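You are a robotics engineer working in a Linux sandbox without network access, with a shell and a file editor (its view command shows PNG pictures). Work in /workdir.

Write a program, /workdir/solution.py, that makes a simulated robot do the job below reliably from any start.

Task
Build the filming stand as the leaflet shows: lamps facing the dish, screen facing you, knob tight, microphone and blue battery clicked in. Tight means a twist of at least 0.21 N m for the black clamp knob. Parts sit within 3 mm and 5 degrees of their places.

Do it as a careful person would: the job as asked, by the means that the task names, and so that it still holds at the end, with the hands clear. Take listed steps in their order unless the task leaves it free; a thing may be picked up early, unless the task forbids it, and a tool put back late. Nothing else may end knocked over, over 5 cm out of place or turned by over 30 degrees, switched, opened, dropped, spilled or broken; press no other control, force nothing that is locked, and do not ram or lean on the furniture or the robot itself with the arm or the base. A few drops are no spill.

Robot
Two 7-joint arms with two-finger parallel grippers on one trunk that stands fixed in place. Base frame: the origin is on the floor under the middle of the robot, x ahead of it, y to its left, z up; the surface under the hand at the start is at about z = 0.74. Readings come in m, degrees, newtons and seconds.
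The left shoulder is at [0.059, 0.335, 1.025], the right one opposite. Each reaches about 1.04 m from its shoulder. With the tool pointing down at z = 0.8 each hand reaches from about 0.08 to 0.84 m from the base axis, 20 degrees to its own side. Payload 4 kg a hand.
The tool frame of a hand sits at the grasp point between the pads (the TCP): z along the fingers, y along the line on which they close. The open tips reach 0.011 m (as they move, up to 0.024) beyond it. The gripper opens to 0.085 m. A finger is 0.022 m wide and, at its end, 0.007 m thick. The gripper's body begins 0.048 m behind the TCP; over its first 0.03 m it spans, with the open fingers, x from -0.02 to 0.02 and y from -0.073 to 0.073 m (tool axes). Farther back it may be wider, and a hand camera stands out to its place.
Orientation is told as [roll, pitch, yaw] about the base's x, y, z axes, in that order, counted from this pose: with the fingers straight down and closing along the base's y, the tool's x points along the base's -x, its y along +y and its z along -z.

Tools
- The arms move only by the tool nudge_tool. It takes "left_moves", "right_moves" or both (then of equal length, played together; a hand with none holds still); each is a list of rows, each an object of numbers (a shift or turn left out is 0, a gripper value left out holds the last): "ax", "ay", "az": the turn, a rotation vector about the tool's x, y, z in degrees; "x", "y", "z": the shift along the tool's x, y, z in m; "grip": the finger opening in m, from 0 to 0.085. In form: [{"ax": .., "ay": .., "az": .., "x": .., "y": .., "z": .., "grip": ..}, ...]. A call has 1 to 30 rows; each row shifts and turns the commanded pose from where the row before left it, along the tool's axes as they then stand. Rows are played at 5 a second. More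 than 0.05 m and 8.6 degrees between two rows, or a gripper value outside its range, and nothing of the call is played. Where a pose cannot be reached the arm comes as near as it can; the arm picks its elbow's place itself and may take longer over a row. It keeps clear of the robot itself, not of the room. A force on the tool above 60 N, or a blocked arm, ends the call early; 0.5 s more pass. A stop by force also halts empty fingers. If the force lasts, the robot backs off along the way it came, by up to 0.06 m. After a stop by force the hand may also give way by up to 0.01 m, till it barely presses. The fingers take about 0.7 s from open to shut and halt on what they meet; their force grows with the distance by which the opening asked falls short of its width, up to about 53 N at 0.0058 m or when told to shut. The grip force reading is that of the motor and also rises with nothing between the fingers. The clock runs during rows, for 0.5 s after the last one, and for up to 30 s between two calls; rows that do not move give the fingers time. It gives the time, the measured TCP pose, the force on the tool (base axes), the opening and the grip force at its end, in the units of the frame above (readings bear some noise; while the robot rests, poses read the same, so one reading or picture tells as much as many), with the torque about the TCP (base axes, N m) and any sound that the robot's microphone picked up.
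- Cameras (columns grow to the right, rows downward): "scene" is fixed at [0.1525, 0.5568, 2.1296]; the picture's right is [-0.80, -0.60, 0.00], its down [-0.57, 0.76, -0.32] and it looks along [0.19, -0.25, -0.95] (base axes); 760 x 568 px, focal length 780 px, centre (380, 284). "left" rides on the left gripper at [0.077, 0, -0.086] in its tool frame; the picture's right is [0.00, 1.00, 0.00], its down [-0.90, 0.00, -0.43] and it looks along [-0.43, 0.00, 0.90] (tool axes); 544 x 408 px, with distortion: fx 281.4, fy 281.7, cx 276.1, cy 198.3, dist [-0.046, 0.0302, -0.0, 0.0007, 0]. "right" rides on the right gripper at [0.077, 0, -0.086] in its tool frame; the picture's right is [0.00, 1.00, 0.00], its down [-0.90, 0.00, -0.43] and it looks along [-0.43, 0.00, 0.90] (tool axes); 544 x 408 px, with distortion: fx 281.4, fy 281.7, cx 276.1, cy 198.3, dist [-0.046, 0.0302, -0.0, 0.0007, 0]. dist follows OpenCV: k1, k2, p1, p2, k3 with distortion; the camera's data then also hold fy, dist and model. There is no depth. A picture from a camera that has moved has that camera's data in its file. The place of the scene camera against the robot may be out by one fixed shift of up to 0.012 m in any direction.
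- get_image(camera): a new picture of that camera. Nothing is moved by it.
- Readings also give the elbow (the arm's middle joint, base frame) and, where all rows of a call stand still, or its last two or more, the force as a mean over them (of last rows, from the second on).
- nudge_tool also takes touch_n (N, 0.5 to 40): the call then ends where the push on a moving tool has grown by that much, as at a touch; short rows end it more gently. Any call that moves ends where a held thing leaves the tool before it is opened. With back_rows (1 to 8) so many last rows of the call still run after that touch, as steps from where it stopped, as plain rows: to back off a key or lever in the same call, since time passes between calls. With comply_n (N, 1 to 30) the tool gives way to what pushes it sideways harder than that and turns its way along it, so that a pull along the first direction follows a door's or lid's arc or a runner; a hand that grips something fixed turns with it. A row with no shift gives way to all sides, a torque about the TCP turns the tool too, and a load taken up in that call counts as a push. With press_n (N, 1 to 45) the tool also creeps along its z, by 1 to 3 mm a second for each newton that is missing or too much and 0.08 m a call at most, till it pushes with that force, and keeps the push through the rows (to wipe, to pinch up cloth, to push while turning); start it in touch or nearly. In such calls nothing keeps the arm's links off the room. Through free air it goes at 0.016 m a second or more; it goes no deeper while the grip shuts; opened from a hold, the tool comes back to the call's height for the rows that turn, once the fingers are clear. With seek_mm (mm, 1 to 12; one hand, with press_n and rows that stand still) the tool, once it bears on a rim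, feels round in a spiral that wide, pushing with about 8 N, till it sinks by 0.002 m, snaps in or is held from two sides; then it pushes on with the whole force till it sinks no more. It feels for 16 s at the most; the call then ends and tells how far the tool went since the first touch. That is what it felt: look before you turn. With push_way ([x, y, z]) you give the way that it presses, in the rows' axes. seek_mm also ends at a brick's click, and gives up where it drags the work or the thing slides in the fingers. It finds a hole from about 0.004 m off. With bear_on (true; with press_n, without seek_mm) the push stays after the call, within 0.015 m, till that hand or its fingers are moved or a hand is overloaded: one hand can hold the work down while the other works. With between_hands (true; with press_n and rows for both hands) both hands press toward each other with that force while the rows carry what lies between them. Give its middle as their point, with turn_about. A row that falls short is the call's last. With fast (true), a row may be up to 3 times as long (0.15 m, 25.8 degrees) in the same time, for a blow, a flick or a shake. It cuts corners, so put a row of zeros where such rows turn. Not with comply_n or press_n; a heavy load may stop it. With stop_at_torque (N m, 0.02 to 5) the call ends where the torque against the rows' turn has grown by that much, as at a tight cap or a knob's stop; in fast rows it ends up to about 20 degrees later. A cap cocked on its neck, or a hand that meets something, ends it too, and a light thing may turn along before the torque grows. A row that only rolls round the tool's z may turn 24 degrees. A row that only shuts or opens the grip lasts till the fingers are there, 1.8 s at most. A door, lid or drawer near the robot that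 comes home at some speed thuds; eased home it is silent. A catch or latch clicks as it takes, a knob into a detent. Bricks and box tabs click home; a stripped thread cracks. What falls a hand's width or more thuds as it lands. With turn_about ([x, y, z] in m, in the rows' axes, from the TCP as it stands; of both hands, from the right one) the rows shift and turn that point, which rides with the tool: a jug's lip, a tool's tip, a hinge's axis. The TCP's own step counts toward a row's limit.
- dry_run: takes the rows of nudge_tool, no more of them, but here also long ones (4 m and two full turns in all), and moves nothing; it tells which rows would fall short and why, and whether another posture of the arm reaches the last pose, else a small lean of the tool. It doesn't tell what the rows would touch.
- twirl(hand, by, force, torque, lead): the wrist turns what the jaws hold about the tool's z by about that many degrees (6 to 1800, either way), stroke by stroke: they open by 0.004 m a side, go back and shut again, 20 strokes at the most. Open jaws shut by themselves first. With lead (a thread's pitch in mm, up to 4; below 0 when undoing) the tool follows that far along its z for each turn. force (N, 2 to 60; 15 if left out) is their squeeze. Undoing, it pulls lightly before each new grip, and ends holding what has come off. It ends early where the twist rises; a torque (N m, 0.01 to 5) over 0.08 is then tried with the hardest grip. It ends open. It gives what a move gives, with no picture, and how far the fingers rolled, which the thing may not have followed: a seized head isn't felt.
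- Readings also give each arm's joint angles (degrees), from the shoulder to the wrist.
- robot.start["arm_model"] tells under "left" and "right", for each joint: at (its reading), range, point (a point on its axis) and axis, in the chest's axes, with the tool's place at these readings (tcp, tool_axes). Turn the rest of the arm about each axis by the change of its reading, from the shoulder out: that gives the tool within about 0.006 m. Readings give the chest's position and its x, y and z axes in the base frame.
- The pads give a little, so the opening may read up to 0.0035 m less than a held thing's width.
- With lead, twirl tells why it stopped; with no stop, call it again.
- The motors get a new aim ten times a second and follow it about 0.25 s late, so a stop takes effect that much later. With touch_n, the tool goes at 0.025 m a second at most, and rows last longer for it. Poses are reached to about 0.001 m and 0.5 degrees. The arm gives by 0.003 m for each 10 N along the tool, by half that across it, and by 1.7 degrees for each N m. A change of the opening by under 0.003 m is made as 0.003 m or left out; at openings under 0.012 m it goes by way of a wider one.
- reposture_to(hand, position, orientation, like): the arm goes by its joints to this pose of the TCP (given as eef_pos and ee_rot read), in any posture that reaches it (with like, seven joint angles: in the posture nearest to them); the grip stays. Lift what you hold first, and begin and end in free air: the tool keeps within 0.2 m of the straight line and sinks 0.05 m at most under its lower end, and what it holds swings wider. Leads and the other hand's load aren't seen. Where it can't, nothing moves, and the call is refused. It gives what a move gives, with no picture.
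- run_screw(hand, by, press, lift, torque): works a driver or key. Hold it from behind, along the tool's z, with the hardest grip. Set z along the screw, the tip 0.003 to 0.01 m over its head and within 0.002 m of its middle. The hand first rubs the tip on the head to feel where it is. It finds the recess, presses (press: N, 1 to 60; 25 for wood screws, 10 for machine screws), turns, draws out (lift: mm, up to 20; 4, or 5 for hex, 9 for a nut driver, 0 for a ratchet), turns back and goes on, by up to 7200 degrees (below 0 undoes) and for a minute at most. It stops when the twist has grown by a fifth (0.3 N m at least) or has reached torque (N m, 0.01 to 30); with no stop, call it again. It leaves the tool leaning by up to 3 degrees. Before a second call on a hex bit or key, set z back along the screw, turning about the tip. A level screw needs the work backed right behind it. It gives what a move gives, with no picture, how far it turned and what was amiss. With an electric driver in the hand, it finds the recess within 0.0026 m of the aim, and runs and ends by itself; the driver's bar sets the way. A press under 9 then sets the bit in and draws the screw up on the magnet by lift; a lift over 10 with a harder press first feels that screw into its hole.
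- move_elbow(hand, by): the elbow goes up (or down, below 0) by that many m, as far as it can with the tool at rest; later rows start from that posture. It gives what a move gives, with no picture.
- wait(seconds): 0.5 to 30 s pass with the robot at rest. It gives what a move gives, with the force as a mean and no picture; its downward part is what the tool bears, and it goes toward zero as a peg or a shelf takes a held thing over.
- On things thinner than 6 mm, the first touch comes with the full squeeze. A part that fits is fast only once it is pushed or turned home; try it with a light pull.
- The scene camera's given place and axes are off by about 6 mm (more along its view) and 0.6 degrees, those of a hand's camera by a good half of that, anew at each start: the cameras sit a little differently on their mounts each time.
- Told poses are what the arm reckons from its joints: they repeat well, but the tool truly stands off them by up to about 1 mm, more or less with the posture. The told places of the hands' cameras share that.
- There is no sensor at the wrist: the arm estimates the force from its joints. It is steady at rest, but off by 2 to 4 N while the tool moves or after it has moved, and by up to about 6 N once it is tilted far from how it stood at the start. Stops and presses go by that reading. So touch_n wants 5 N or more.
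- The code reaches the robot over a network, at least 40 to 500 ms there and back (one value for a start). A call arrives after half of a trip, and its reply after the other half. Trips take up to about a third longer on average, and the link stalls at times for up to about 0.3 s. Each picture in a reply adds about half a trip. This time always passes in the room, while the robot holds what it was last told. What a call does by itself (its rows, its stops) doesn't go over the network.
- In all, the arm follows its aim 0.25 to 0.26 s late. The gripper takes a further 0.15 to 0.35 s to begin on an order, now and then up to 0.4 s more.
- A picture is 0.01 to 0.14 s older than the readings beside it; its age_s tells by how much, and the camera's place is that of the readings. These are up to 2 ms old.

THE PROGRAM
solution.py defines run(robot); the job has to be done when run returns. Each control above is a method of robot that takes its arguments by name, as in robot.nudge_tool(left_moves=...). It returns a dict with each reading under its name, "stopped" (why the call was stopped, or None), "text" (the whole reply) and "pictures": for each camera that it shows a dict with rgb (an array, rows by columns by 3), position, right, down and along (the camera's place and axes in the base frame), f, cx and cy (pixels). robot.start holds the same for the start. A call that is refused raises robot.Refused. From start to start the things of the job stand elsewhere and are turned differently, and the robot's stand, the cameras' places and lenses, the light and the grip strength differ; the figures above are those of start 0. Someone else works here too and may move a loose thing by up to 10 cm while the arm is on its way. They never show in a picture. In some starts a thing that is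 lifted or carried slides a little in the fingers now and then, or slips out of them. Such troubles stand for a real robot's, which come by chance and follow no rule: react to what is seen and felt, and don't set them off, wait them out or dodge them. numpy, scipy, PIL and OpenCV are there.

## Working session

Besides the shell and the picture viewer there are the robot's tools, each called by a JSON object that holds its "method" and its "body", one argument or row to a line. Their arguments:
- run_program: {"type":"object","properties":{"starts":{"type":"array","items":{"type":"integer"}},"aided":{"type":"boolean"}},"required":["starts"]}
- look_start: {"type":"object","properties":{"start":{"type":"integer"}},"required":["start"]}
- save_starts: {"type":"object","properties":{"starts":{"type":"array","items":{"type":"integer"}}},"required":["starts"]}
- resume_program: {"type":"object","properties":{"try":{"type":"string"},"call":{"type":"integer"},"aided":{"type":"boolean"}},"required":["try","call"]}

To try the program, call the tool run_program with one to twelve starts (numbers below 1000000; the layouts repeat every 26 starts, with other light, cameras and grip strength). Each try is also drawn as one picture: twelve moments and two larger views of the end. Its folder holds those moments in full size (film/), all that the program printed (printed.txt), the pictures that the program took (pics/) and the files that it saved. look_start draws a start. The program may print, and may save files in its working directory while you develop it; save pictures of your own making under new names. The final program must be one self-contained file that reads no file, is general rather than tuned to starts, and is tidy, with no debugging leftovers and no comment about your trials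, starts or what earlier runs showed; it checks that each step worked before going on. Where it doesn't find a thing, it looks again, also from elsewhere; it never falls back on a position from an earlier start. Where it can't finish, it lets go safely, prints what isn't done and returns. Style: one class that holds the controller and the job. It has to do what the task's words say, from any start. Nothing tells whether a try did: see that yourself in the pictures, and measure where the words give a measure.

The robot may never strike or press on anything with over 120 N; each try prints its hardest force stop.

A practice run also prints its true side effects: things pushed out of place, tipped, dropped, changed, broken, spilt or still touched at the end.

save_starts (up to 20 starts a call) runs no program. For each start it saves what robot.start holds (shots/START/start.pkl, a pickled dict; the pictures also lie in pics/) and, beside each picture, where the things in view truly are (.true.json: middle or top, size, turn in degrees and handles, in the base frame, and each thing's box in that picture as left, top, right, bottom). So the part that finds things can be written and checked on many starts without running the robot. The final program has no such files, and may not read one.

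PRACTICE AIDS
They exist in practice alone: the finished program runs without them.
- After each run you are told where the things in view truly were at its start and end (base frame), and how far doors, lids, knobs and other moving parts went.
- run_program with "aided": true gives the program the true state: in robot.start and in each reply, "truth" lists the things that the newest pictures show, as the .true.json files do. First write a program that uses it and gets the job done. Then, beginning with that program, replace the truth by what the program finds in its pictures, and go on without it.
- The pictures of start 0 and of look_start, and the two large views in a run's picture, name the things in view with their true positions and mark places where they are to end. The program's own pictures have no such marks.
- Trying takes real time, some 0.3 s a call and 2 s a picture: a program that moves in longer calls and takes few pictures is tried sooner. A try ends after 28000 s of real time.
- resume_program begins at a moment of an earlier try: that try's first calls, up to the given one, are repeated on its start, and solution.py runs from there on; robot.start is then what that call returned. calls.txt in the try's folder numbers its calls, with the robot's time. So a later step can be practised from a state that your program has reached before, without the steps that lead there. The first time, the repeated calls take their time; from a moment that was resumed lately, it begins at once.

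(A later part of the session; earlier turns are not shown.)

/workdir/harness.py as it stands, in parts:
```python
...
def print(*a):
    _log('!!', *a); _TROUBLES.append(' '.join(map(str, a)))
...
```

```bash
cd /workdir && grep -v repos runs/043_start157/log.txt | cut -c1-150 | sed -n 16,110p
```

```text
   #74 t=135 nudge r n=11 {'fast': True} p=[535.   61.6 813.4] r=[  -0.  -15. -172.] F=[-1.2  0.1  0.5] w=85.3 g=0 q=[ 42  66  21  42 -25  89 -20]  
   ~ 0075_002_reach_round_base d=[-0.4 -0.2 -0. ][0. 0. 0.] due=3301 e=0.62 c=0.80
   #76 t=137 nudge r n=3  p=[534.8  59.6 811.8] r=[   0.  -15. -173.] F=[-0.2  0.  -0.7] w=46.5 g=0 q=[ 42  66  21  42 -25  88 -20]  
   #77 t=139 nudge r n=8 {'touch_n': 8} p=[534.8  60.4 782.3] r=[   0.  -15. -173.] F=[0.2 0.2 0.1] w=46.0 g=0 q=[ 42  68  21  43 -25  86 -19]  
  #78 t=140 nudge l n=2  p=[337.1  34.6 784.1] r=[   0.    0. -173.] F=[ 1.  -1.7 -1.8] w=24.8 g=42 q=[ 76  42  43 115 -44  40 -12]  
  #79 t=142 nudge r n=2  p=[534.9  60.  782.5] r=[   0.  -15. -173.] F=[-1.  -0.2 -0.5] w=24.8 g=42 q=[ 42  68  21  43 -25  86 -19]  
  #80 t=143 nudge r n=2  p=[534.3  60.8 782.4] r=[   0.  -15. -173.] F=[-0.9 -0.1  0.7] w=29.5 g=0 q=[ 42  68  21  43 -25  86 -19]  
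  #81 t=145 nudge l n=5  p=[338.9  36.6 807.9] r=[  -0.   -0. -173.] F=[  3.    0.7 -16.2] w=24.8 g=42 q=[ 64  35  25 113 -23  37 -31]  
     both [3.0, 0.7, -16.2] [-0.7, 0.4, -0.4] 0.0295
  #82 t=148 nudge l n=10 {'touch_n': 20} p=[335.7  34.5 785.2] r=[   0.    1. -173.] F=[-4.  -1.4 -3.8] w=24.8 g=42 q=[ 64  37  23 115 -25  32 -30]  
  #83 t=150 nudge l n=2  p=[335.7  34.5 785.3] r=[   0.    1. -173.] F=[ 0.8 -0.4 -0.5] w=42.5 g=0 q=[ 64  37  23 115 -25  32 -30]  
     both [0.8, -0.4, -0.5] [-0.7, 0.5, -0.3] 0.0425
  #84 t=152 nudge l n=4  p=[337.8  35.3 817.8] r=[   0.    0. -173.] F=[ 0.2 -1.3 -3.4] w=42.5 g=0 q=[ 48  32   2 113  -2  35 -52]  left hand out of r
  #85 t=152 nudge l n=2  p=[337.9  35.1 818.8] r=[   0.    0. -173.] F=[ 0.2 -1.1 -3.7] w=42.5 g=0 q=[ 48  32   2 113  -2  36 -52]  left hand out of r
!! base: the left hand did not arrive: it fell short
> free_hand left
#86 t=157 nudge l n=13 {'fast': True} p=[ 408.5  613.  1070.4] r=[ 0. -0. 90.] F=[ 0.5  0.4 -1.8] w=42.5 g=0 q=[-73  28 -56  77  23  86 109]  
#87 t=160 move_ l n=0 {'by': 0.3} p=[ 408.6  612.6 1070.3] r=[ 0. -0. 90.] F=[ 1.7  0.4 -1.4] w=42.5 g=0 q=[-44  19  -7  79   2  82 127]  left hand ou
> free_hand right
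 #88 t=161 nudge r n=3  p=[533.8  60.4 837. ] r=[   0.  -15. -173.] F=[-2.1  0.6 -0.2] w=42.5 g=0 q=[ 42  64  21  40 -24  92 -21]  
#89 t=164 nudge r n=11 {'fast': True} p=[ 409.3 -447.5 1068.4] r=[ -0.  -0. -90.] F=[-1.2 -1.5 -0.5] w=42.5 g=0 q=[-27   9 -10  93   2  78 107]  
> find_base_again
 #90 t=166 nudge l n=2  p=[ 408.4  612.6 1070.4] r=[ 0. -0. 90.] F=[-0.2  0.5 -1.4] w=84.8 g=0 q=[-44  19  -7  79   2  82 127]  
 #91 t=168 nudge l n=8 {'fast': True} p=[471.2 225.3 957.3] r=[-0. 35. 75.] F=[-1.2  1.3 -1. ] w=84.8 g=0 q=[-25  32 -24  96 -23  68 118]  
 #93 t=170 nudge l n=6 {'fast': True} p=[425.4 137.3 999.4] r=[-12.   5.  30.] F=[-0.1  1.3 -1.2] w=84.8 g=0 q=[ -8  16 -34 102  -3  58 127]  
 #95 t=172 nudge l n=4 {'fast': True} p=[440.9   7.2 996.1] r=[ 12. -10.  45.] F=[ 1.  -0.2 -1. ] w=84.8 g=0 q=[42 38 -9 64 14 91 83]  
 ~ 0096_003_find_base_again_base d=[ 0.   1.2 -0. ][-0. -0.  0.] due=7394 e=0.75 c=0.95
 ~ 0096_004_find_base_again_base d=[ 0.  -0.  -0.2][-0. -0. -0.] due=7398 e=0.76 c=0.96
 ~ 0096_005_find_base_again_base d=[ 0.  0. -0.][-0. -0.  0.] due=7394 e=0.75 c=0.95
 ~ 0096_006_find_base_again_base d=[ 0.  -0.  -0.2][-0. -0. -0.] due=7398 e=0.76 c=0.96
 ~ 0096_007_see_trays_greytray d=[ 0.1 -0.3  0. ][ 0.  -0.   0.1] due=2990 e=0.66 c=0.88
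 ~ 0096_008_see_trays_beigetray d=[-0.6  0.2  0. ][-0. -0. -0.] due=2602 e=0.49 c=0.94
< find_base_again cpu=4.0 None
> place_base
 > plan_base [0.43 0.08] -97.2114
 < plan_base cpu=1.1 .
 > carry_base .
  > unwind left
   #97 t=180 nudge l n=11 {'fast': True} p=[ 410.3  613.6 1067.7] r=[ 0.  0. 90.] F=[-1.1 -0.2 -2. ] w=84.8 g=0 q=[-26  20  20  79  -7  83 136]  
  > unwind right
   #100 t=184 nudge r n=3 {'fast': True} p=[ 410.  -447.3 1070.6] r=[  0.   0. -90.] F=[-2.3  0.2 -0.6] w=42.5 g=0 q=[-27   8 -10  93   1  79 107]  
  > reach_round left base@[431.7  78.  740. ][-0.  -0.   7.2] grasp([-100.  -30.   44.][180.   0.   0.] w=24 c=0.3)
   #102 t=188 nudge l n=12 {'fast': True} p=[334.8  36.  812.3] r=[  -0.    0. -173.] F=[ 1.2  0.2 -0.9] w=84.8 g=0 q=[ 78  39  46 114 -40  44 -15]  
   ~ 0103_009_reach_round_base d=[-0.2 -0.2  0. ][-0.  -0.  -0.1] due=2701 e=0.71 c=0.81
   #104 t=191 nudge l n=3  p=[337.3  35.  814.7] r=[  -0.    0. -173.] F=[ 0.  -1.3 -0.3] w=46.7 g=0 q=[ 78  39  47 114 -40  45 -15]  
   #105 t=193 nudge l n=8 {'touch_n': 8} p=[335.7  36.1 784.2] r=[   0.    0. -173.] F=[ 0.4 -0.1 -0.1] w=46.7 g=0 q=[ 76  42  42 116 -44  40 -12]  
  > reach_round right base@[431.6  77.8 740. ][-0.  -0.   7.1] grasp([ 98.7 -30.   41.5][180.  15.   0.] w=24 c=0.4)
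   #106 t=194 nudge r n=2  p=[ 410.3 -447.3 1069.7] r=[ -0.  -0. -90.] F=[-0.7  0.9  0.3] w=84.8 g=0 q=[-23   9  -5  93   1  79 108]  
   #107 t=198 nudge r n=11 {'fast': True} p=[530.6  60.7 812.8] r=[  -0.  -15. -172.] F=[-1.3  0.4 -0.3] w=84.8 g=0 q=[ 42  65  21  44 -25  88 -19]  
   ~ 0108_010_reach_round_base d=[-0.1 -0.4 -0. ][0.  0.  0.1] due=3387 e=0.64 c=0.77
   #109 t=200 nudge r n=3  p=[533.9  60.1 811.8] r=[   0.  -15. -173.] F=[-1.2 -0.6  0. ] w=46.7 g=0 q=[ 42  66  21  42 -25  89 -20]  
   #110 t=202 nudge r n=8 {'touch_n': 8} p=[533.3  60.2 781.6] r=[  -0.  -15. -173.] F=[-0.2 -1.4  0.6] w=46.7 g=0 q=[ 42  67  20  44 -25  85 -19]  
  #111 t=204 nudge l n=2  p=[335.7  34.9 784.9] r=[   0.    0. -173.] F=[ 0.5 -2.7 -1.3] w=24.8 g=42 q=[ 76  41  42 116 -44  40 -12]  
  #112 t=205 nudge r n=2  p=[533.5  59.8 781.6] r=[  -0.  -15. -173.] F=[-0.3 -2.4  0.8] w=24.8 g=42 q=[ 42  67  20  44 -25  85 -19]  
  #113 t=208 nudge l n=5  p=[336.1  35.8 805.8] r=[   1.    1. -173.] F=[-0.7 -1.5 -9.1] w=24.8 g=41 q=[ 59  33  17 115 -17  33 -37]  
     both [-0.7, -1.5, -9.1] [0.5, 2.0, -12.5] 0.0248
  #114 t=214 nudge l n=30  p=[362.  186.1 808.9] r=[  2.  -0. 115.] F=[-2.3 -2.1 -9.7] w=24.8 g=41 q=[ 20  28  -6 125   3  29  37]  
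  #115 t=219 nudge l n=19  p=[440.4 202.3 787.4] r=[ 1. -0. 90.] F=[-4.9 -1.1 -2.6] w=24.8 g=42 q=[ 10  36 -11 113  12  33  60]  
     both [-4.9, -1.1, -2.6] [-0.9, -0.6, -4.3] 0.0248
  #116 t=221 nudge l n=2  p=[440.5 202.4 788.3] r=[ 1. -0. 90.] F=[ 1.4 -1.5 -1. ] w=42.5 g=0 q=[ 10  36 -11 113  12  33  60]  
     both [1.4, -1.5, -1.0] [0.4, -0.7, 0.4] 0.0425
  #117 t=223 nudge l n=4  p=[441.1 203.5 834.4] r=[ 2.  0. 90.] F=[ 1.5  0.2 -1.8] w=42.5 g=0 q=[  7  31 -14 111  10  41  63]  
  #118 t=224 nudge l n=2  p=[441.4 202.4 838.4] r=[ 1. -0. 90.] F=[ 0.2  0.5 -2.5] w=42.5 g=0 q=[  8  31 -14 110  10  42  62]  
  #119 t=225 nudge r n=4  p=[439.9   4.  831.6] r=[  2. -15.  90.] F=[-1.2 -0.1  1.1] w=42.5 g=0 q=[ 59  41  40 102 -53  52 -81]  
  > unwind left
   #120 t=227 nudge l n=9 {'fast': True} p=[ 409.1  611.9 1070.8] r=[ 0. -0. 90.] F=[ 1.  -0.2 -0.6] w=42.5 g=0 q=[-44  19  -7  79   2  82 127]  
  > unwind right
   #122 t=232 nudge r n=13 {'fast': True} p=[ 409.8 -448.9 1069.5] r=[  0.   0. -90.] F=[-0.7  0.1  0.7] w=42.5 g=0 q=[ -72   41 -100   92   40   95  
 > find_base_again
  #129 t=243 nudge l n=2  p=[ 410.1  612.3 1069.8] r=[ 0. -0. 90.] F=[-0.4  0.  -1.3] w=84.8 g=0 q=[-39  19   0  79   0  82 129]  
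  #130 t=245 nudge l n=8 {'fast': True} p=[470.9 256.4 959. ] r=[ 0. 35. 90.] F=[-0.5  2.9 -2.7] w=84.8 g=0 q=[-26  26 -16 103 -31  63 118]  
  #132 t=247 nudge l n=6 {'fast': True} p=[448.5 158.1 998.9] r=[-12.   5.  45.] F=[ 0.1  0.9 -1.4] w=84.8 g=0 q=[ -3  14 -24 102  -4  56 116]  
  #134 t=249 nudge l n=4 {'fast': True} p=[495.7  38.3 996.9] r=[ 12. -10.  60.] F=[ 0.6 -0.5  0.4] w=84.8 g=0 q=[37 42 -2 56  9 96 80]  
  ~ 0135_011_find_base_again_base d=[-0.4 -0.3 -0. ][ 0.   0.  -0.1] due=7191 e=0.73 c=0.96
  ~ 0135_012_find_base_again_base d=[-0.1  0.  -0.2][0.1 0.1 0. ] due=7178 e=0.73 c=0.96
  ~ 0135_013_find_base_again_base d=[-0.  0. -0.][ 0.  0. -0.] due=7191 e=0.73 c=0.96
  ~ 0135_014_find_base_again_base d=[-0.1  0.  -0.2][0.1 0.1 0. ] due=7178 e=0.73 c=0.96
  ~ 0135_015_see_trays_greytray d=[0. 0. 0.][ 0.  -0.   0.1] due=2956 e=0.64 c=0.89
  ~ 0135_016_see_trays_beigetray d=[-0.9  0.   0. ][-0.  -0.  -0.2] due=1670 e=0.43 c=0.88
< place_base cpu=4.8 None
===== reflector card after call 135 t=249 real=122
```

```bash
cd /workdir && cp -r src tmp/src_043 && (python -m black --version; python -m pyflakes --version; python -m pycodestyle --version) 2>&1 | head; awk 'length>120 {print FILENAME":"FNR": "$0}' src/*.py | sed 's#src/##' | cut -c1-200
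```

```text
python3.13: No module named black
python3.13: No module named pyflakes
python3.13: No module named pycodestyle
a_geometry.py:131:     return inside(hue, hues, 4) * inside(saturation, saturations, 0.035) * inside(value, values, np.where(value > values[1], 0.15, 0.09) * value + 2)
a_geometry.py:322:         tones=shaded, symmetries=pose(turns, middle - turns @ middle), folds=folds, reversible=reversible, floor=floor * MM,
a_geometry.py:365:     return (np.abs((points - boxes.poses[:, None, :3, 3]) @ boxes.poses[:, :3, :3]) < boxes.halves[:, None] - slack).all(-1).any(0)
a_geometry.py:418:                          (np.abs(np.einsum('nij,ni->nj', r, offset)) - b - np.einsum('nij,ni->nj', size, a)).max(1, initial=-1))
b_parts.py:43:     'dish': make_shape('green', lathes=[lathe([(0, 0), (21, 0), (28, 5), (31, 12), (33, 26), (30, 26), (28, 13), (20, 5), (0, 4)],
b_parts.py:46:         patch((0, -4.5, 68.6), (18, 0, 0), (0, 0, 18), 'lime', True), patch((0, -4.5, 20), (5.3, 0, 0), (0, 0, 5.3), 'red', True)]),
b_parts.py:50:                        [block(49.1, 5.1, 4.5, 51, 0, -12.65), block(41, 8, 7, 51, 0, -15), block(31.1, 13, 28, 51, 0, 5),
b_parts.py:51:                         block(15, 15, -1, 20, 0, 3)], patches=[patch((0, -10.1, 28), (22, 0, 0), (0, 0, 20), 'cream')], step=2),
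b_parts.py:54:     'column': make_shape('steel', [block(20, 20, 0, 170)], lathes=[lathe([(4, 170), (4, 186), (0, 186)], cores=[(4, 170, 186)])], step=3, folds=4),
b_parts.py:55:     'boom': make_shape('red', [block(34, 77, 0, 32, 0, 54.5), block(21.7, 58.7, 16.5, 31.3, 0, -13.35), block(66, 49.6, 0, 31, 0, -67.5)],
b_parts.py:56:                        [block(57.7, 41.8, 16, 33, 0, -67.5), block(29.4, 29.4, -1, 33, 0, -67.5), block(9.8, 9.8, -1, 33, 0, 32.5),
b_parts.py:58:     'knob': make_shape('charcoal', lathes=[lathe([(0, 0), (9, 0), (9, 6), (15.3, 6), (15.3, 20), (4.25, 20), (4.25, 17)],
b_parts.py:63:     'camera': make_shape('black', [block(56, 40, 12, 47)], [block(24.8, 11, 28, 48)], [lathe([(0, 0), (12, 0), (12, 12)], cores=[(12, 0, 12)])],
b_parts.py:64:                          [patch((s * 20, s * 12, 47.3), (3.4, 0, 0), (0, 3.4, 0), 'red', True) for s in (-1, 1)], step=2, folds=2),
c_vision.py:25:     return np.stack([np.minimum(8 * cv2.distanceTransform((~mask).astype(np.uint8), cv2.DIST_L2, 5), 255) for mask in near]).astype(np.uint8)
c_vision.py:30:     fingers = cv2.erode((blind_depths < 0.16).astype(np.uint8), np.ones((3, 3), np.uint8)).repeat(CELL, 0).repeat(CELL, 1)
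c_vision.py:42:     levels = [(hue * 64 / 360).astype(int) % 64, (saturation * 32).astype(int), np.minimum(value * gain / 8, 31).astype(int)]
c_vision.py:187:     return Record(points=points, gradient=gradient, offsets=offsets + normal @ shift, strength=strength, lengths=lengths,
c_vision.py:198:     return frame @ np.diag(np.r_[np.radians([tilt, tilt, yaw]), np.array([across, across, height]) * MM] ** -2) @ frame.T
c_vision.py:250:                     camera_rows.append(-motion_rows(terms[-1], view.camera[:3, 3]) @ np.kron(np.eye(2), view.camera[:3, :3]))
c_z_search.py:45:     column, row = [(v * gain * float(f) + float(c + 0.5)).astype(np.int32) for v, f, c in zip((x, y), view.focal, view.centre)]
c_z_search.py:121:     field = (cv2.GaussianBlur(votes, (0, 0), width) - 0.7 * cv2.GaussianBlur(votes, (0, 0), 2.5 * width)).reshape(votes.shape)
c_z_search.py:133:         return lookups(view, *apply(inverse(view.camera), probes).T)[2].mean() ** 2 / np.linalg.norm(view.camera[:3, 3] - point)
c_z_search.py:258:     rivals = [found.evidence for found in results if pose_distances(shape, found.pose[None], best.pose)[0] > 0.5 * shape.radius]
c_z_search.py:314:             results += [judged(shape, fitted(shape, t, views, known, slide=3), views, known) for t in (other, dropped(shape, other, known))]
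c_z_search.py:317:             results += fits_from(shape, scattered(shape, t[None], 500, 0.2 * size, ANYHOW), views, known, 0.2 * size, count=1)
c_z_search.py:329:         sunk |= boxes_hold(placed(other.hull if len(other.drums) else other.solids, where), points, 2.5 * MM if other.floor else MM)
c_z_search.py:356:         poses = narrowed(shape, scattered(shape, guesses, 20, 0.25 * shape.radius, SLIDING), views, 0.15 * shape.radius, ON_TABLE)
c_z_search.py:383:     """A matrix that takes out of a change of pose what the views can't tell: for one view, the shift along its sight."""
c_z_search.py:396:     starts = [narrowed(shape, scattered(shape, t[None], 900, size, freedom), views, 0.5 * size, freedom, len(sizes), size) for size in sizes]
d_arm.py:20:     return pose(swing(EZ, unit(end - start)), (start + end) / 2), np.array([width * MM, thickness * MM, np.linalg.norm(end - start)]) / 2
d_arm.py:43: WRIST = box_set([as_box(block(76, 76, -160, -97)), as_box(block(88, 88, -355, -160)), as_box(block(22, 34, -124, -81, -44)),
d_arm.py:111:     return min(box_gaps(limb, frames, obstacles).min() for limb, frames in zip(LIMBS, limb_frames(arm, joints).swapaxes(0, 1)))
d_arm.py:125:     elbow = along[..., None] * way + np.sqrt(np.maximum(upper ** 2 - along ** 2, 0))[..., None] * unit(EZ - way * way[..., 2:])
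d_arm.py:162: LIFTS = sorted(itertools.product((0, 0.03, 0.07, 0.12, 0.17, 0.23), repeat=2), key=lambda pair: sum(pair) + 0.3 * max(pair))
d_arm.py:163: SLANTS = [(0, 0), (0.3, 0), (0.6, 0), (1, 0), (0.5, -55), (0.5, 55)]  # of a lift: its share toward the shoulder, and how far that is swung
d_arm.py:204:         way = np.clip(joints + shares * (goal - joints) + 4 * shares * (1 - shares) * spread * CHANCE.normal(size=7), *arm.limits)
d_arm.py:215: STANCES = tool_rotation(*np.array(list(itertools.product(range(0, 360, 15), range(-55, 40, 15), (-25, -12, 0, 12, 25)))).T)
d_grasp.py:23:             solid = np.all([boxes_hold(shape.solids, apply(frame, points + side * (size[1] - 0.5 * MM) * EY)) for side in (-1, 1)], 0)
d_grasp.py:33:             length, points = shape.corners[:, 2].max(), grid_between((-MM, 0, -MM), (MM, 0, MM), (MM, 1, MM)).reshape(-1, 3)
d_grasp.py:57:                         tool = face.frame @ pose(r @ turn(EZ, flip), r @ (offset, 0, first + depth - tip_reach(face.width)))
d_grasp.py:72:             columns.append((poses[free], costs[free], levers[free], np.full(free.sum(), face.width), np.full(free.sum(), shut)))
d_grasp.py:145:     """For two lists of tool poses on the base, whether the hands have different sockets and lean away from each other."""
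d_grasp.py:158:     """Pairs of grasps, from two lists of costs, that two hands can have on a part with room between them; cheapest first."""
d_grasp.py:202:     return best_distinct(Record(middle=shape.middle, radius=0.1, symmetries=np.eye(4)[None]), poses, -np.arange(len(poses)), 0.07, 6)
d_grasp.py:209:     yaws = [yaw] * int(np.linalg.norm(target - (x, y)) / 0.015 + 1) + [yaw + swing_by * (k + 1) / count for k in range(count)]
d_grasp.py:221:         return frames, 60 * (hard < 2 * MM) + ((0.014 - hard) / 0.008) ** 2 + np.minimum((0.012 - soft) / 0.006, 2.5) ** 2
e_job.py:123:         return [thing for thing in everything if thing.pose is not None and not any(thing is other for other in without)]
e_job.py:150:         self.parts.append(Record(kind=kind, shape=SHAPES[kind], pose=t, doubtful=t is None, grasp=None, jammed=False, keyed=False))
e_job.py:171:                 stopped = self.call('nudge_tool', **{f'{hand}_moves': rows[hand][first:first + 30] for hand in rows}, **options)['stopped']
e_job.py:183:             stopped = self.play(hand, rows + rows_along(self.tools[hand], straight_way(self.tools[hand], goal, step, 6)) + [{}])
e_job.py:210:         routes = (plan_route(self.arms[hand], self.joints(hand), self.tools[hand], goal, *task, margin) for margin in margins for goal in goals)
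e_job.py:269:             self.call('reposture_to', hand=hand, position=tool[:3, 3].tolist(), orientation=angles.tolist(), like=joints.tolist())
e_job.py:293:         return make_view(picture, hand, self.tools[hand], joined([fingers, self.arm_boxes(OTHER[hand])]), self.corrections[hand])
e_job.py:299:         """A list with a view of a point, taken roughly along one of the sights; empty if there is no way to take one."""
e_job.py:326:         ways = turn(EZ, CHANCE.uniform(-20, 20) + (np.arange(count) - (count - 1) / 2) * 270 / count) @ turn(EY, -slant) @ -EZ
e_job.py:337:                     views += self.look_at(hand, tray.pose[:3, 3] + 0.02 * EX + side * 0.14 * turn(EZ, yaw) @ EX, 0.35, yaw=yaw)
e_job.py:374:         self.unseen = joined([box_set([as_box(block(900, 2000, 0, 865, 700))])] + [placed(SHAPES[kind].hull, t) for kind, t in expected])
e_job.py:376:         calibrate(views, [self.furniture[name] for name in ('base', 'grey tray', 'beige tray')], self.corrections, self.known()[3:])
e_job.py:385:             found = best_of(shape, fits_from(shape, guesses, near, self.known(), MM, ON_TABLE, spreads(0.02, 3, 2, 0.02)))
e_job.py:386:             self.add_part(kind, found.pose if is_plausible(found) and pose_distances(shape, found.pose[None], t)[0] < 2.1 * shape.radius else None)
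e_job.py:409:         found = search(part.shape, views, self.known(part), [*low, heights[0]], [*high, heights[1]], 1 if good_enough is is_certain else 2)
e_job.py:421:             found = max((found, laid_flat(part.shape, again, views, self.known(part))), key=lambda result: result.evidence)
e_job.py:422:             good = is_plausible(found) and found.edges > 0.42 and not is_buried(part.shape, found.pose, self.known(part))
e_job.py:453:         freedom = np.diag([0.0, 1, 0, 1, 0, 1]) @ np.kron(np.eye(2), axes.T) @ across_sight(views, apply(part.pose, part.shape.middle))
e_job.py:455:         found = refitted(part.shape, part.pose, views, self.known(part), belief, [0.007] if alone else [0.003, 0.007, 0.014], freedom, pads)
e_job.py:469:             belief, freedom = (spreads(0.02, 1, 2, 0.02), ON_TABLE) if name == 'base' else (SEATED, np.diag([0.2, 0.2, 0.3, 1, 1, 0]))
e_job.py:482:             if found.due > 800 and found.moved > 0.002 and found.edges > judged(tray.shape, tray.pose, views, others).edges + 0.2:
e_job.py:496:         for t in (on_table(was), best_of(base.shape, fits_from(base.shape, guesses, views, others, 0.015, ON_TABLE, STANDING)).pose):
e_job.py:499:             askew = refitted(base.shape, flat.pose, views, self.known(base), FREE, [0.006], np.diag([1, 1, 0.2, 0.3, 0.3, 0.7]))
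e_job.py:511:         """An arm's joints after it has come down on each tool pose in turn, with the part from the first on; or None."""
e_job.py:530:         return any(self.joints_after(hand, joints, *task) is not None for joints in (self.joints(hand), self.rest_joints(hand)))
e_job.py:533:         """Whether the giver can take a part from the first pose to the second, and the other hand from there to the third."""
e_job.py:536:         joints = self.joints_after(giver, self.rest_joints(giver), part, first, [start @ first.pose, meeting @ first.pose], obstacles)
e_job.py:541:         route = self.route_from_rest(taker, meeting @ second.pose @ STEP_BACK, hand_boxes(OPEN), joined([obstacles, *holding]), 0.023)
e_job.py:543:         return track is not None and self.joints_after(taker, track[0], part, second, [goal @ second.pose], obstacles, True) is not None
e_job.py:551:             starts = nearest_alike(part.shape, part.pose, pose(np.stack([np.cross(level, part.pose[:3, 2]), level, part.pose[:3, 2]], 1))) @ part.shape.symmetries
e_job.py:557:             picks.costs[hand] += grasps.cost[:, None] + 0.4 * (angle_of(inverse(self.tools[hand]) @ picks.tools) / 180) ** 2
e_job.py:582:             pairs += [(cost, giver, a, b) for cost, a, b in itertools.islice(grasp_pairs(grasps, *costs, opposed, 0.004), 10)]
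e_job.py:586:             for meeting in meeting_poses(self.arms, {giver: first, taker: second}, part.shape, obstacles, self.edge)[:4]:
e_job.py:588:                     return Record(cost=cost + 4, hand=giver, grasp=first, start=starts[s], goal=goals[p], second=second, meeting=meeting)
e_job.py:602:                  + 3 * np.linalg.norm(middles - part.pose[:3, 3], axis=1) + 8 * np.maximum(self.edge + EDGE_ROOM - middles[:, 0], 0)
e_job.py:629:         belief, freedom = (FLAT, ON_TABLE) if lean_of(part.shape, part.pose) < 0.5 else (LEANING, np.diag([0.2, 0.2, 1, 1, 1, 0]))
e_job.py:743:             return self.put_down(hand, shifted(part.pose, apply(goals[0], part.shape.middle) - apply(part.pose, part.shape.middle)))
e_job.py:795:         blocking = [part for part, gap in zip(loose, gaps) if gap.min() < min(MM, gap[0] - 2 * MM) or lift and gap[-1] < LANDING_GAP]
e_job.py:797:         options = grasp_options(self.arms, base.shape, grasps, way[[*range(0, len(way), 3), -1]], *self.scenery(base, *blocking), 45, 25)
e_job.py:812:             route = self.route_from_rest(hand, above, hand_boxes(OPEN), joined([scenery, *[boxes[0] for boxes in arms]]), 0.025)
e_job.py:840:         """Moves both hands along the base's way; sets it down early if they are stopped or one doesn't take its share."""
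e_job.py:846:             return self.play_together({hand: rows_along(tool, moves @ tool) + [{}] for hand, tool in self.tools.items()})
e_job.py:868:         there = [part for part in parts if part.pose is not None and box_gaps(shape.hull, part.pose, placed(shape.hull, seat))[0] < 0.01]
e_job.py:895:             near = [other for other in self.parts if other is not part and other.pose is not None and self.is_loose(other)]
e_job.py:896:             near.sort(key=lambda other: box_gaps(other.shape.hull, other.pose, placed(part.shape.hull, part.pose), 0.1)[0])
e_job.py:898:                 if planner(part, without=[other]) or self.plan_transfer(part, *self.spare_places(part), without=[other]):
e_job.py:931:             screens = placed(joined([placed(part.shape.hull, inverse(part.grasp.pose)), finger_boxes(part.grasp.width)]), tool)
e_job.py:933:             if cost < least and box_gaps(body, tool, obstacles)[0] > 0.012 and strain(self.arms[hand], tool) < strain(self.arms[hand], above) + 1:
e_job.py:938:         """A list with the other hand's view of the held part, shifted so that it shows the host where that is thought to be."""
e_job.py:945:             found = refitted(host.shape, host.pose, [view], self.known(host), spreads(0.05, 0.05, 1.5, 0.5), [0.002], SLIDING)
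e_job.py:951:         """Looks at the host and at the held part, with one camera or both; tells whether the part sits as it was thought."""
e_job.py:993:         """Goes down to the lowest height over `tool`, feeling round for the hole if need be; tells whether the part is in."""
e_job.py:1043:         """Pushes on the part's top with shut fingertips; returns the hand and the part's height over its seat as felt."""
e_job.py:1049:         tools = pose(r, top - r @ (tip_reach(0) * EZ) - 0.011 * np.sign(-r[:, 2, :1] * (pitch != 0)[:, None]) * r[:, :, 0])
e_job.py:1050:         costs = (pitch / 12) ** 2 + crowding(np.zeros(len(tools)), shifted(tools, -(height + MM) * EZ), *self.scenery(part))
e_job.py:1051:         costs = np.array([costs + strain(self.arms[hand], shifted(tools, 0.02 * EZ)) + 3 * np.linalg.norm(self.tools[hand][:3, 3] - top)
e_job.py:1055:             if self.route_from_rest(hand, above, hand_boxes(0), joined([*self.scenery(), self.resting_boxes(OTHER[hand])])):
e_job.py:1083:         scores = overall_scores(part.shape, poses.reshape(-1, 4, 4), views, MM).reshape(poses.shape[:2]) - 0.01 * angle_of(leans)
e_job.py:1099:         if self.opening(hand) < OPEN - 0.005 and box_gaps(hand_boxes(OPEN), self.tools[hand], self.obstacles(hand))[0] > 0.008:
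e_job.py:1133:         if step.kind not in ('dish', 'knob') and np.isfinite(height) and (height > 0.002 or step.clicks and not self.clicked):
```

```bash
cd /workdir && cat > tmp/wrap.py <<'E'
import glob, tokenize, io, ast, sys
W=120
for p in sorted(glob.glob('src/*.py')):
    src=open(p).read(); lines=src.split('\n')
    toks=list(tokenize.generate_tokens(io.StringIO(src).readline))
    stack=[]; cands={}; infs=0
    for i,t in enumerate(toks):
        if t.type==tokenize.FSTRING_START: infs+=1
        if t.type==tokenize.FSTRING_END: infs-=1
        if infs: continue
        r=t.start[0]
        if t.type==tokenize.OP and t.string in '([{': stack.append(t.end)
        elif t.type==tokenize.OP and t.string in ')]}': stack.pop()
        elif stack and len(stack)==1:
            ind=stack[-1][1]
            if lines[stack[-1][0]-1].rstrip().endswith(('(','[','{')) and stack[-1][1]==len(lines[stack[-1][0]-1].rstrip()):
                ind=len(lines[r-1])-len(lines[r-1].lstrip())
            if t.string==',' and toks[i+1].start[0]==r and toks[i+1].type!=tokenize.NL: cands.setdefault(r,[]).append((1,toks[i+1].start[1],ind))
            if t.string in('for','if') : cands.setdefault(r,[]).append((0,t.start[1],ind))
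    out=[]
    for r,l in enumerate(lines,1):
        if len(l)>W:
            ok=[(k,-c,ind) for k,c,ind in cands.get(r,[]) if len(l[:c].rstrip())<=W and ind+len(l)-c<=W and ind<=56 and len(l)-c>=14 and c>ind+8]
            if ok:
                k,c,ind=min(ok); c=-c
                out+= [l[:c].rstrip(),' '*ind+l[c:]]
                print(f'{p[4:]}:{r}\n'+'\n'.join(out[-2:])); continue
        out.append(l)
    new='\n'.join(out)
    assert ast.dump(ast.parse(new))==ast.dump(ast.parse(src))
    if 'w' in sys.argv: open(p,'w').write(new)
E
python tmp/wrap.py
```

```text
a_geometry.py:322
        tones=shaded, symmetries=pose(turns, middle - turns @ middle), folds=folds, reversible=reversible,
        floor=floor * MM,
c_vision.py:30
    fingers = cv2.erode((blind_depths < 0.16).astype(np.uint8),
                        np.ones((3, 3), np.uint8)).repeat(CELL, 0).repeat(CELL, 1)
c_vision.py:42
    levels = [(hue * 64 / 360).astype(int) % 64, (saturation * 32).astype(int),
              np.minimum(value * gain / 8, 31).astype(int)]
c_vision.py:187
    return Record(points=points, gradient=gradient, offsets=offsets + normal @ shift, strength=strength,
                  lengths=lengths,
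c_z_search.py:45
    column, row = [(v * gain * float(f) + float(c + 0.5)).astype(np.int32)
                   for v, f, c in zip((x, y), view.focal, view.centre)]
c_z_search.py:258
    rivals = [found.evidence for found in results
              if pose_distances(shape, found.pose[None], best.pose)[0] > 0.5 * shape.radius]
c_z_search.py:314
            results += [judged(shape, fitted(shape, t, views, known, slide=3), views, known)
                        for t in (other, dropped(shape, other, known))]
c_z_search.py:317
            results += fits_from(shape, scattered(shape, t[None], 500, 0.2 * size, ANYHOW), views, known,
                                 0.2 * size, count=1)
c_z_search.py:329
        sunk |= boxes_hold(placed(other.hull if len(other.drums) else other.solids, where), points, 2.5 * MM
                           if other.floor else MM)
c_z_search.py:356
        poses = narrowed(shape, scattered(shape, guesses, 20, 0.25 * shape.radius, SLIDING), views,
                         0.15 * shape.radius, ON_TABLE)
d_arm.py:20
    return pose(swing(EZ, unit(end - start)),
                (start + end) / 2), np.array([width * MM, thickness * MM, np.linalg.norm(end - start)]) / 2
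d_arm.py:111
    return min(box_gaps(limb, frames, obstacles).min()
               for limb, frames in zip(LIMBS, limb_frames(arm, joints).swapaxes(0, 1)))
d_arm.py:162
LIFTS = sorted(itertools.product((0, 0.03, 0.07, 0.12, 0.17, 0.23), repeat=2),
               key=lambda pair: sum(pair) + 0.3 * max(pair))
d_arm.py:163
SLANTS = [(0, 0), (0.3, 0), (0.6, 0), (1, 0), (0.5, -55),
          (0.5, 55)]  # of a lift: its share toward the shoulder, and how far that is swung
d_grasp.py:57
                        tool = face.frame @ pose(r @ turn(EZ, flip),
                                                 r @ (offset, 0, first + depth - tip_reach(face.width)))
d_grasp.py:202
    return best_distinct(Record(middle=shape.middle, radius=0.1, symmetries=np.eye(4)[None]), poses,
                         -np.arange(len(poses)), 0.07, 6)
e_job.py:123
        return [thing for thing in everything
                if thing.pose is not None and not any(thing is other for other in without)]
e_job.py:171
                stopped = self.call('nudge_tool', **{f'{hand}_moves': rows[hand][first:first + 30] for hand in rows},
                                    **options)['stopped']
e_job.py:210
        routes = (plan_route(self.arms[hand], self.joints(hand), self.tools[hand], goal, *task, margin)
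                  for margin in margins for goal in goals)
e_job.py:269
            self.call('reposture_to', hand=hand, position=tool[:3, 3].tolist(), orientation=angles.tolist(),
                      like=joints.tolist())
e_job.py:293
        return make_view(picture, hand, self.tools[hand], joined([fingers, self.arm_boxes(OTHER[hand])]),
                         self.corrections[hand])
e_job.py:337
                    views += self.look_at(hand, tray.pose[:3, 3] + 0.02 * EX + side * 0.14 * turn(EZ, yaw) @ EX,
                                          0.35, yaw=yaw)
e_job.py:376
        calibrate(views, [self.furniture[name] for name in ('base', 'grey tray', 'beige tray')], self.corrections,
                  self.known()[3:])
e_job.py:409
        found = search(part.shape, views, self.known(part), [*low, heights[0]], [*high, heights[1]], 1
                       if good_enough is is_certain else 2)
e_job.py:421
            found = max((found, laid_flat(part.shape, again, views, self.known(part))),
                        key=lambda result: result.evidence)
e_job.py:455
        found = refitted(part.shape, part.pose, views, self.known(part), belief, [0.007]
                         if alone else [0.003, 0.007, 0.014], freedom, pads)
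e_job.py:469
            belief, freedom = (spreads(0.02, 1, 2, 0.02),
                               ON_TABLE) if name == 'base' else (SEATED, np.diag([0.2, 0.2, 0.3, 1, 1, 0]))
e_job.py:496
        for t in (on_table(was),
                  best_of(base.shape, fits_from(base.shape, guesses, views, others, 0.015, ON_TABLE, STANDING)).pose):
e_job.py:499
            askew = refitted(base.shape, flat.pose, views, self.known(base), FREE, [0.006],
                             np.diag([1, 1, 0.2, 0.3, 0.3, 0.7]))
e_job.py:530
        return any(self.joints_after(hand, joints, *task) is not None
                   for joints in (self.joints(hand), self.rest_joints(hand)))
e_job.py:536
        joints = self.joints_after(giver, self.rest_joints(giver), part, first,
                                   [start @ first.pose, meeting @ first.pose], obstacles)
e_job.py:541
        route = self.route_from_rest(taker, meeting @ second.pose @ STEP_BACK, hand_boxes(OPEN),
                                     joined([obstacles, *holding]), 0.023)
e_job.py:543
        return track is not None and self.joints_after(taker, track[0], part, second, [goal @ second.pose], obstacles,
                                                       True) is not None
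e_job.py:582
            pairs += [(cost, giver, a, b)
                      for cost, a, b in itertools.islice(grasp_pairs(grasps, *costs, opposed, 0.004), 10)]
e_job.py:586
            for meeting in meeting_poses(self.arms, {giver: first, taker: second}, part.shape, obstacles,
                                         self.edge)[:4]:
e_job.py:588
                    return Record(cost=cost + 4, hand=giver, grasp=first, start=starts[s], goal=goals[p], second=second,
                                  meeting=meeting)
e_job.py:629
        belief, freedom = (FLAT, ON_TABLE) if lean_of(part.shape,
                                                      part.pose) < 0.5 else (LEANING, np.diag([0.2, 0.2, 1, 1, 1, 0]))
e_job.py:795
        blocking = [part for part, gap in zip(loose, gaps)
                    if gap.min() < min(MM, gap[0] - 2 * MM) or lift and gap[-1] < LANDING_GAP]
e_job.py:797
        options = grasp_options(self.arms, base.shape, grasps, way[[*range(0, len(way), 3), -1]],
                                *self.scenery(base, *blocking), 45, 25)
e_job.py:812
            route = self.route_from_rest(hand, above, hand_boxes(OPEN),
                                         joined([scenery, *[boxes[0] for boxes in arms]]), 0.025)
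e_job.py:868
        there = [part for part in parts
                 if part.pose is not None and box_gaps(shape.hull, part.pose, placed(shape.hull, seat))[0] < 0.01]
e_job.py:895
            near = [other for other in self.parts
                    if other is not part and other.pose is not None and self.is_loose(other)]
e_job.py:945
            found = refitted(host.shape, host.pose, [view], self.known(host), spreads(0.05, 0.05, 1.5, 0.5),
                             [0.002], SLIDING)
e_job.py:1050
        costs = (pitch / 12) ** 2 + crowding(np.zeros(len(tools)), shifted(tools, -(height + MM) * EZ),
                                             *self.scenery(part))
e_job.py:1055
            if self.route_from_rest(hand, above, hand_boxes(0),
                                    joined([*self.scenery(), self.resting_boxes(OTHER[hand])])):
e_job.py:1083
        scores = overall_scores(part.shape, poses.reshape(-1, 4, 4), views,
                                MM).reshape(poses.shape[:2]) - 0.01 * angle_of(leans)
```

```bash
cd /workdir && sed -n 1,70p src/b_parts.py; sed -n '122,132p;286,326p;361,366p;410,420p' src/a_geometry.py; sed -n '20,46p;186,199p;246,252p' src/c_vision.py
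```

```text
# ---------------------------------------------------------------------------------------------
# The kit.  Each shape stands on its origin as it does in the finished stand, its front toward -y.
# ---------------------------------------------------------------------------------------------

def board(paint, width, depth, top, sockets, lathes=()):
    """A plate with sockets given as (x, y, inner width, inner depth, wall, height)."""
    walls = [block(w + 2 * wall, d + 2 * wall, top, height, x, y) for x, y, w, d, wall, height in sockets]
    holes = [block(w, d, top, height + 1, x, y) for x, y, w, d, _, height in sockets]
    return make_shape(paint, [block(width, depth, 0, top)] + walls, holes, lathes, step=4, floor=top)


def brick(paint, width, depth, height):
    return make_shape(paint, [block(width, depth, 0, height)], step=2 if height < 50 else 3,
                      folds=4 if width == depth else 2, reversible=True)


def easel(width, height):
    """A printed sheet of any colours, with the room that its stand takes up behind it."""
    shape = make_shape('white', [block(width, 4, 0, height)], step=5)
    shape.tones = np.ones_like(shape.tones)
    shape.solids = shape.hull = box_set([as_box(block(width + 4, 100, -2, height, 0, 47.9))])
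    return shape


ROUND = 24


SHAPES = {
    'base': board('slate', 244, 200, 13.8, [
        (0, 70, 20.5, 20.5, 4.85, 65), (0, 26, 111.2, 5, 3.8, 29), (-78, 72, 61.2, 9.9, 3.8, 35),
        (78, 72, 57.1, 20.9, 3.8, 35), (-100, -30, 15, 15, 4.75, 40), (100, -30, 15, 15, 4.75, 40)],
        [lathe([(26, 15), (26, 19), (22.45, 19), (22.45, 15)], y=-30)]),
    'grey tray': board('grey', 317.7, 317.7, 10, [
        (-105, 115, 22, 22, 4.8, 35), (-20, 115, 16.2, 16.2, 4.8, 30), (40, 115, 16.2, 16.2, 4.8, 30),
        (115, 115, 58, 22.2, 4.8, 22), (-75, 35, 112, 6, 4.8, 21), (80, 35, 62.2, 11.4, 4.8, 25)]),
    'beige tray': board('beige', 317.7, 317.7, 10, [
        (-100, 110, 50, 6, 4.8, 25), (-10, 110, 50, 6, 4.8, 25), (90, 110, 8, 8, 4.8, 25), (-100, 30, 32, 14, 4.8, 20),
        (-10, 30, 32, 14, 4.8, 20), (90, 30, 26, 12, 4.8, 20), (90, -40, 27, 27, 4.8, 20)]),
    'leaflet': easel(421, 297),
    'card': brick('white', 110, 4, 80),
    'dish': make_shape('green', lathes=[lathe([(0, 0), (21, 0), (28, 5), (31, 12), (33, 26), (30, 26), (28, 13), (20, 5), (0, 4)],
                                              cores=[(22, 0, 5), (30, 5, 12), (33, 12, 26)])], step=3, folds=ROUND),
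    'monitor': make_shape('navy', [block(60, 9, 0, 115)], step=3, patches=[
        patch((0, -4.5, 68.6), (18, 0, 0), (0, 0, 18), 'lime', True), patch((0, -4.5, 20), (5.3, 0, 0), (0, 0, 5.3), 'red', True)]),
    'power bank': brick('white', 56, 20, 85),
    'stalk': brick('steel', 14, 14, 90),
    'head': make_shape('graphite', [block(56, 36, 0, 50)],
                       [block(49.1, 5.1, 4.5, 51, 0, -12.65), block(41, 8, 7, 51, 0, -15), block(31.1, 13, 28, 51, 0, 5),
                        block(15, 15, -1, 20, 0, 3)], patches=[patch((0, -10.1, 28), (22, 0, 0), (0, 0, 20), 'cream')], step=2),
    'diffuser': brick('white', 48, 4, 62),
    'yellow battery': brick('yellow', 30, 12, 40),
    'column': make_shape('steel', [block(20, 20, 0, 170)], lathes=[lathe([(4, 170), (4, 186), (0, 186)], cores=[(4, 170, 186)])], step=3, folds=4),
    'boom': make_shape('red', [block(34, 77, 0, 32, 0, 54.5), block(21.7, 58.7, 16.5, 31.3, 0, -13.35), block(66, 49.6, 0, 31, 0, -67.5)],
                       [block(57.7, 41.8, 16, 33, 0, -67.5), block(29.4, 29.4, -1, 33, 0, -67.5), block(9.8, 9.8, -1, 33, 0, 32.5),
                        block(20.6, 20.6, -1, 24, 0, 32.5), block(6.9, 6.9, 16, 33, 0, 80.3)]),
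    'knob': make_shape('charcoal', lathes=[lathe([(0, 0), (9, 0), (9, 6), (15.3, 6), (15.3, 20), (4.25, 20), (4.25, 17)],
                                              cores=[(9, 0, 6), (15.3, 6, 20)])], step=2, folds=ROUND),
    'microphone': make_shape('black', lathes=[lathe(
        [(0, 0), (1.8, 0), (3, 2.8), (3, 14), (8.9, 14), (8.9, 40), (9, 56), (6.9, 59), (0, 60)],
        ['steel'] * 3 + ['black'] * 2 + ['steel'] * 3, cores=[(3, 0, 14), (9, 14, 59)])], step=2, folds=ROUND),
    'camera': make_shape('black', [block(56, 40, 12, 47)], [block(24.8, 11, 28, 48)], [lathe([(0, 0), (12, 0), (12, 12)], cores=[(12, 0, 12)])],
                         [patch((s * 20, s * 12, 47.3), (3.4, 0, 0), (0, 3.4, 0), 'red', True) for s in (-1, 1)], step=2, folds=2),
    'windshield': make_shape('orange', lathes=[lathe(
        [(9.5, 12), (9.5, 0), (16, 0), (16, 24.5), (15, 28.6), (12.2, 32.3), (8, 35), (3.3, 36.3), (0, 36.5)],
        cores=[(16, 0, 26), (12.5, 26, 32), (7, 32, 35.5)])], step=2, folds=ROUND),
    'blue battery': brick('blue', 24, 10, 34),
}
SHAPES['base'].handles = some(SHAPES['base'].handles, [1, 5, 6])  # it is moved by its square sockets


def paint_table(hues, saturations, values):
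    """For every tone, how well it goes with a paint (0 to 1)."""
    def inside(x, ends, soft):
        return np.exp(-0.5 * (np.maximum(np.abs(x - np.mean(ends)) - np.ptp(ends) / 2, 0) / soft) ** 2)

    hue, saturation, value = (np.indices((64, 32, 32)).reshape(3, -1) + 0.5) * [[360 / 64], [1 / 32], [8]]
    hue = np.mean(hues) + wrapped(hue - np.mean(hues))
    return inside(hue, hues, 4) * inside(saturation, saturations, 0.035) * inside(value, values, np.where(value > values[1], 0.15, 0.09) * value + 2)


def make_shape(paint, blocks=(), pockets=(), lathes=(), patches=(), step=2.5, floor=0, folds=1, reversible=False):
    """A solid model.  Boards have a floor; folds and reversible tell how it can be turned and look the same."""
    edges, skin, solids = [], [], []
    if len(blocks):
        cuts, solid = filled_cells(blocks, pockets)
        edges += cell_edges(cuts, solid)
        solids = merged_cells(cuts, solid)
        for low, high in blocks:
            for points, normal in face_points(low, high, 1.5 * step):
                bare = ~within(points + 0.1 * normal, blocks)
                for mark in patches:
                    bare &= ~under_patch(mark, points)
                hole = within(points - 0.1 * normal, pockets)
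                skin.append((points[bare & ~hole], normal, paint))
    for body in lathes:
        more_edges, more_skin = lathe_surface(body, paint, 1.5 * step)
        edges, skin = edges + more_edges, skin + more_skin
    for mark in patches:
        more_edges, more_skin = patch_surface(mark, 1.5 * step)
        edges, skin = edges + more_edges, skin + more_skin
    skin = [s for s in skin if s[2] and len(s[0])]
    start, end, normal, other, kind = map(np.array, zip(*edges))
    lengths = np.linalg.norm(end - start, axis=1)
    counts = np.maximum((lengths / step).round().astype(int), 1)
    line = np.repeat(np.arange(len(counts)), counts)
    share = np.concatenate([(np.arange(n) + 0.5) / n for n in counts])
    drums = [(*core, *body.centre[:2]) for body in lathes for core in body.cores]
    corners = np.vstack([start, end]) * MM
    middle = (corners.min(0) + corners.max(0)) / 2
    turns = turn(EZ, np.arange(folds) * 360 / folds)
    turns = np.concatenate([turns, turn(EY, 180) @ turns]) if reversible else turns
    paints = np.concatenate([[list(PAINTS).index(s[2])] * len(s[0]) for s in skin])
    tones = PAINT_TABLES[np.unique(paints)].max(0).reshape(-1, 32)
    shaded = np.maximum(tones, tones[:, np.minimum(np.arange(32) * 1.25, 31).astype(int)]).ravel()
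    return Record(
        tones=shaded, symmetries=pose(turns, middle - turns @ middle), folds=folds, reversible=reversible, floor=floor * MM,
        paint=paint, lines=np.stack([start, end], 1) * MM, line=line, share=share,
        points=(start[line] + share[:, None] * (end - start)[line]) * MM, tangents=unit(end - start)[line],
        normals=np.stack([normal, other])[:, line], kinds=kind[line], lengths=(lengths / counts)[line] * MM,
        lit=lit_sides((start + end) / 2, normal, other, kind, blocks, floor + 1 if floor else np.inf)[line],


def boxes_hold(boxes, points, slack=0):
    """Whether each point lies in one of the boxes."""
    return (np.abs((points - boxes.poses[:, None, :3, 3]) @ boxes.poses[:, :3, :3]) < boxes.halves[:, None] - slack).all(-1).any(0)

        fixed = Record(poses=everything.poses[about], halves=everything.halves[about])
        local = (centres[None] - fixed.poses[:, None, :3, 3]) @ fixed.poses[:, :3, :3]
        apart = np.linalg.norm(np.maximum(np.abs(local) - fixed.halves[:, None], 0), axis=-1)
        j, f, i = np.nonzero(apart.reshape(len(apart), len(poses), -1) < reach + beyond)
        offset = local.reshape(len(apart), len(poses), -1, 3)[j, f, i]
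        r = np.swapaxes(fixed.poses[j, :3, :3], 1, 2) @ poses[f, i, :3, :3]
        a, b, size = fixed.halves[j], moving.halves[i], np.abs(r)
        gap = np.maximum((np.abs(offset) - a - np.einsum('nij,nj->ni', size, b)).max(1, initial=-1),
                         (np.abs(np.einsum('nij,ni->nj', r, offset)) - b - np.einsum('nij,ni->nj', size, a)).max(1, initial=-1))
        near = np.nonzero(gap < beyond)[0]
        offset, r, a, b, size, gap = offset[near], r[near], a[near], b[near], size[near], gap[near]
    channel = np.argmax(dx * dx + dy * dy, -1)[..., None]
    dx, dy = [np.take_along_axis(d, channel, -1)[..., 0] for d in (dx, dy)]
    edges = cv2.Canny((dx * 1000).astype(np.int16), (dy * 1000).astype(np.int16), 90, 170, L2gradient=True) > 0
    direction = np.arctan2(dx, -dy) * 8 / np.pi
    near = [edges & (np.abs((direction - k + 4) % 8 - 4) < 1) for k in range(8)]
    return np.stack([np.minimum(8 * cv2.distanceTransform((~mask).astype(np.uint8), cv2.DIST_L2, 5), 255) for mask in near]).astype(np.uint8)


def balanced_colours(image, blind_depths):
    """The picture less its camera's colour cast, which shows on the dark fingers of the hand."""
    fingers = cv2.erode((blind_depths < 0.16).astype(np.uint8), np.ones((3, 3), np.uint8)).repeat(CELL, 0).repeat(CELL, 1)
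    pixels = image[(fingers > 0) & (image.max(-1) < 90)] + 0.5
    gains = FINGER_TINT / np.median(pixels / pixels[:, 1:2], 0) if len(pixels) > 500 else np.ones(3)
    return np.minimum(image * gains, 255 * gains.min()).astype(np.float32)


def colour_tones(image):
    """Every pixel's hue, saturation and value as one index, with the table's wood brought to a set brightness."""
    hue, _, value = cv2.split(cv2.cvtColor(image, cv2.COLOR_RGB2HSV))
    saturation = (value - image.min(-1)) / (value + 15)
    wood = value[(hue > 20) & (hue < 34) & (saturation > 0.31) & (saturation < 0.46)]
    gain = np.clip(150 / np.median(wood), 0.75, 1.25) if len(wood) > 3000 else 1
    levels = [(hue * 64 / 360).astype(int) % 64, (saturation * 32).astype(int), np.minimum(value * gain / 8, 31).astype(int)]
    return np.ravel_multi_index(levels, (64, 32, 32)).astype(np.uint16)


def cell_rays(view):
    lengths = weights * scale * shape.lengths[index]
    return Record(points=points, gradient=gradient, offsets=offsets + normal @ shift, strength=strength, lengths=lengths,
                  weights=np.minimum(lengths / 4, 1) * strength / (1 + (offsets / (0.3 * reach)) ** 2) ** 2)


def motion_rows(terms, about):
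    return np.hstack([np.cross(terms.points - about, terms.gradient), terms.gradient])


def spreads(tilt, yaw, across, height, axes=np.eye(3)):
    """The weight matrix of a belief about a pose, from its spreads in degrees and millimetres."""
    frame = np.kron(np.eye(2), axes)
    return frame @ np.diag(np.r_[np.radians([tilt, tilt, yaw]), np.array([across, across, height]) * MM] ** -2) @ frame.T

                seen = visible_edges(view, thing.shape, thing.pose, others)
                if len(seen[0]) > 80:
                    shift = picture_shift(view, thing.shape, thing.pose, seen, slide) if slide else (0, 0)
                    terms.append(edge_terms(view, thing.shape, thing.pose, seen, 3 if slide else 2, shift))
                    camera_rows.append(-motion_rows(terms[-1], view.camera[:3, 3]) @ np.kron(np.eye(2), view.camera[:3, :3]))
                    rows.append(np.zeros((len(seen[0]), size)))
                    rows[-1][:, 6 * k:6 * k + 6] = motion_rows(terms[-1], thing.pose[:3, 3])
```

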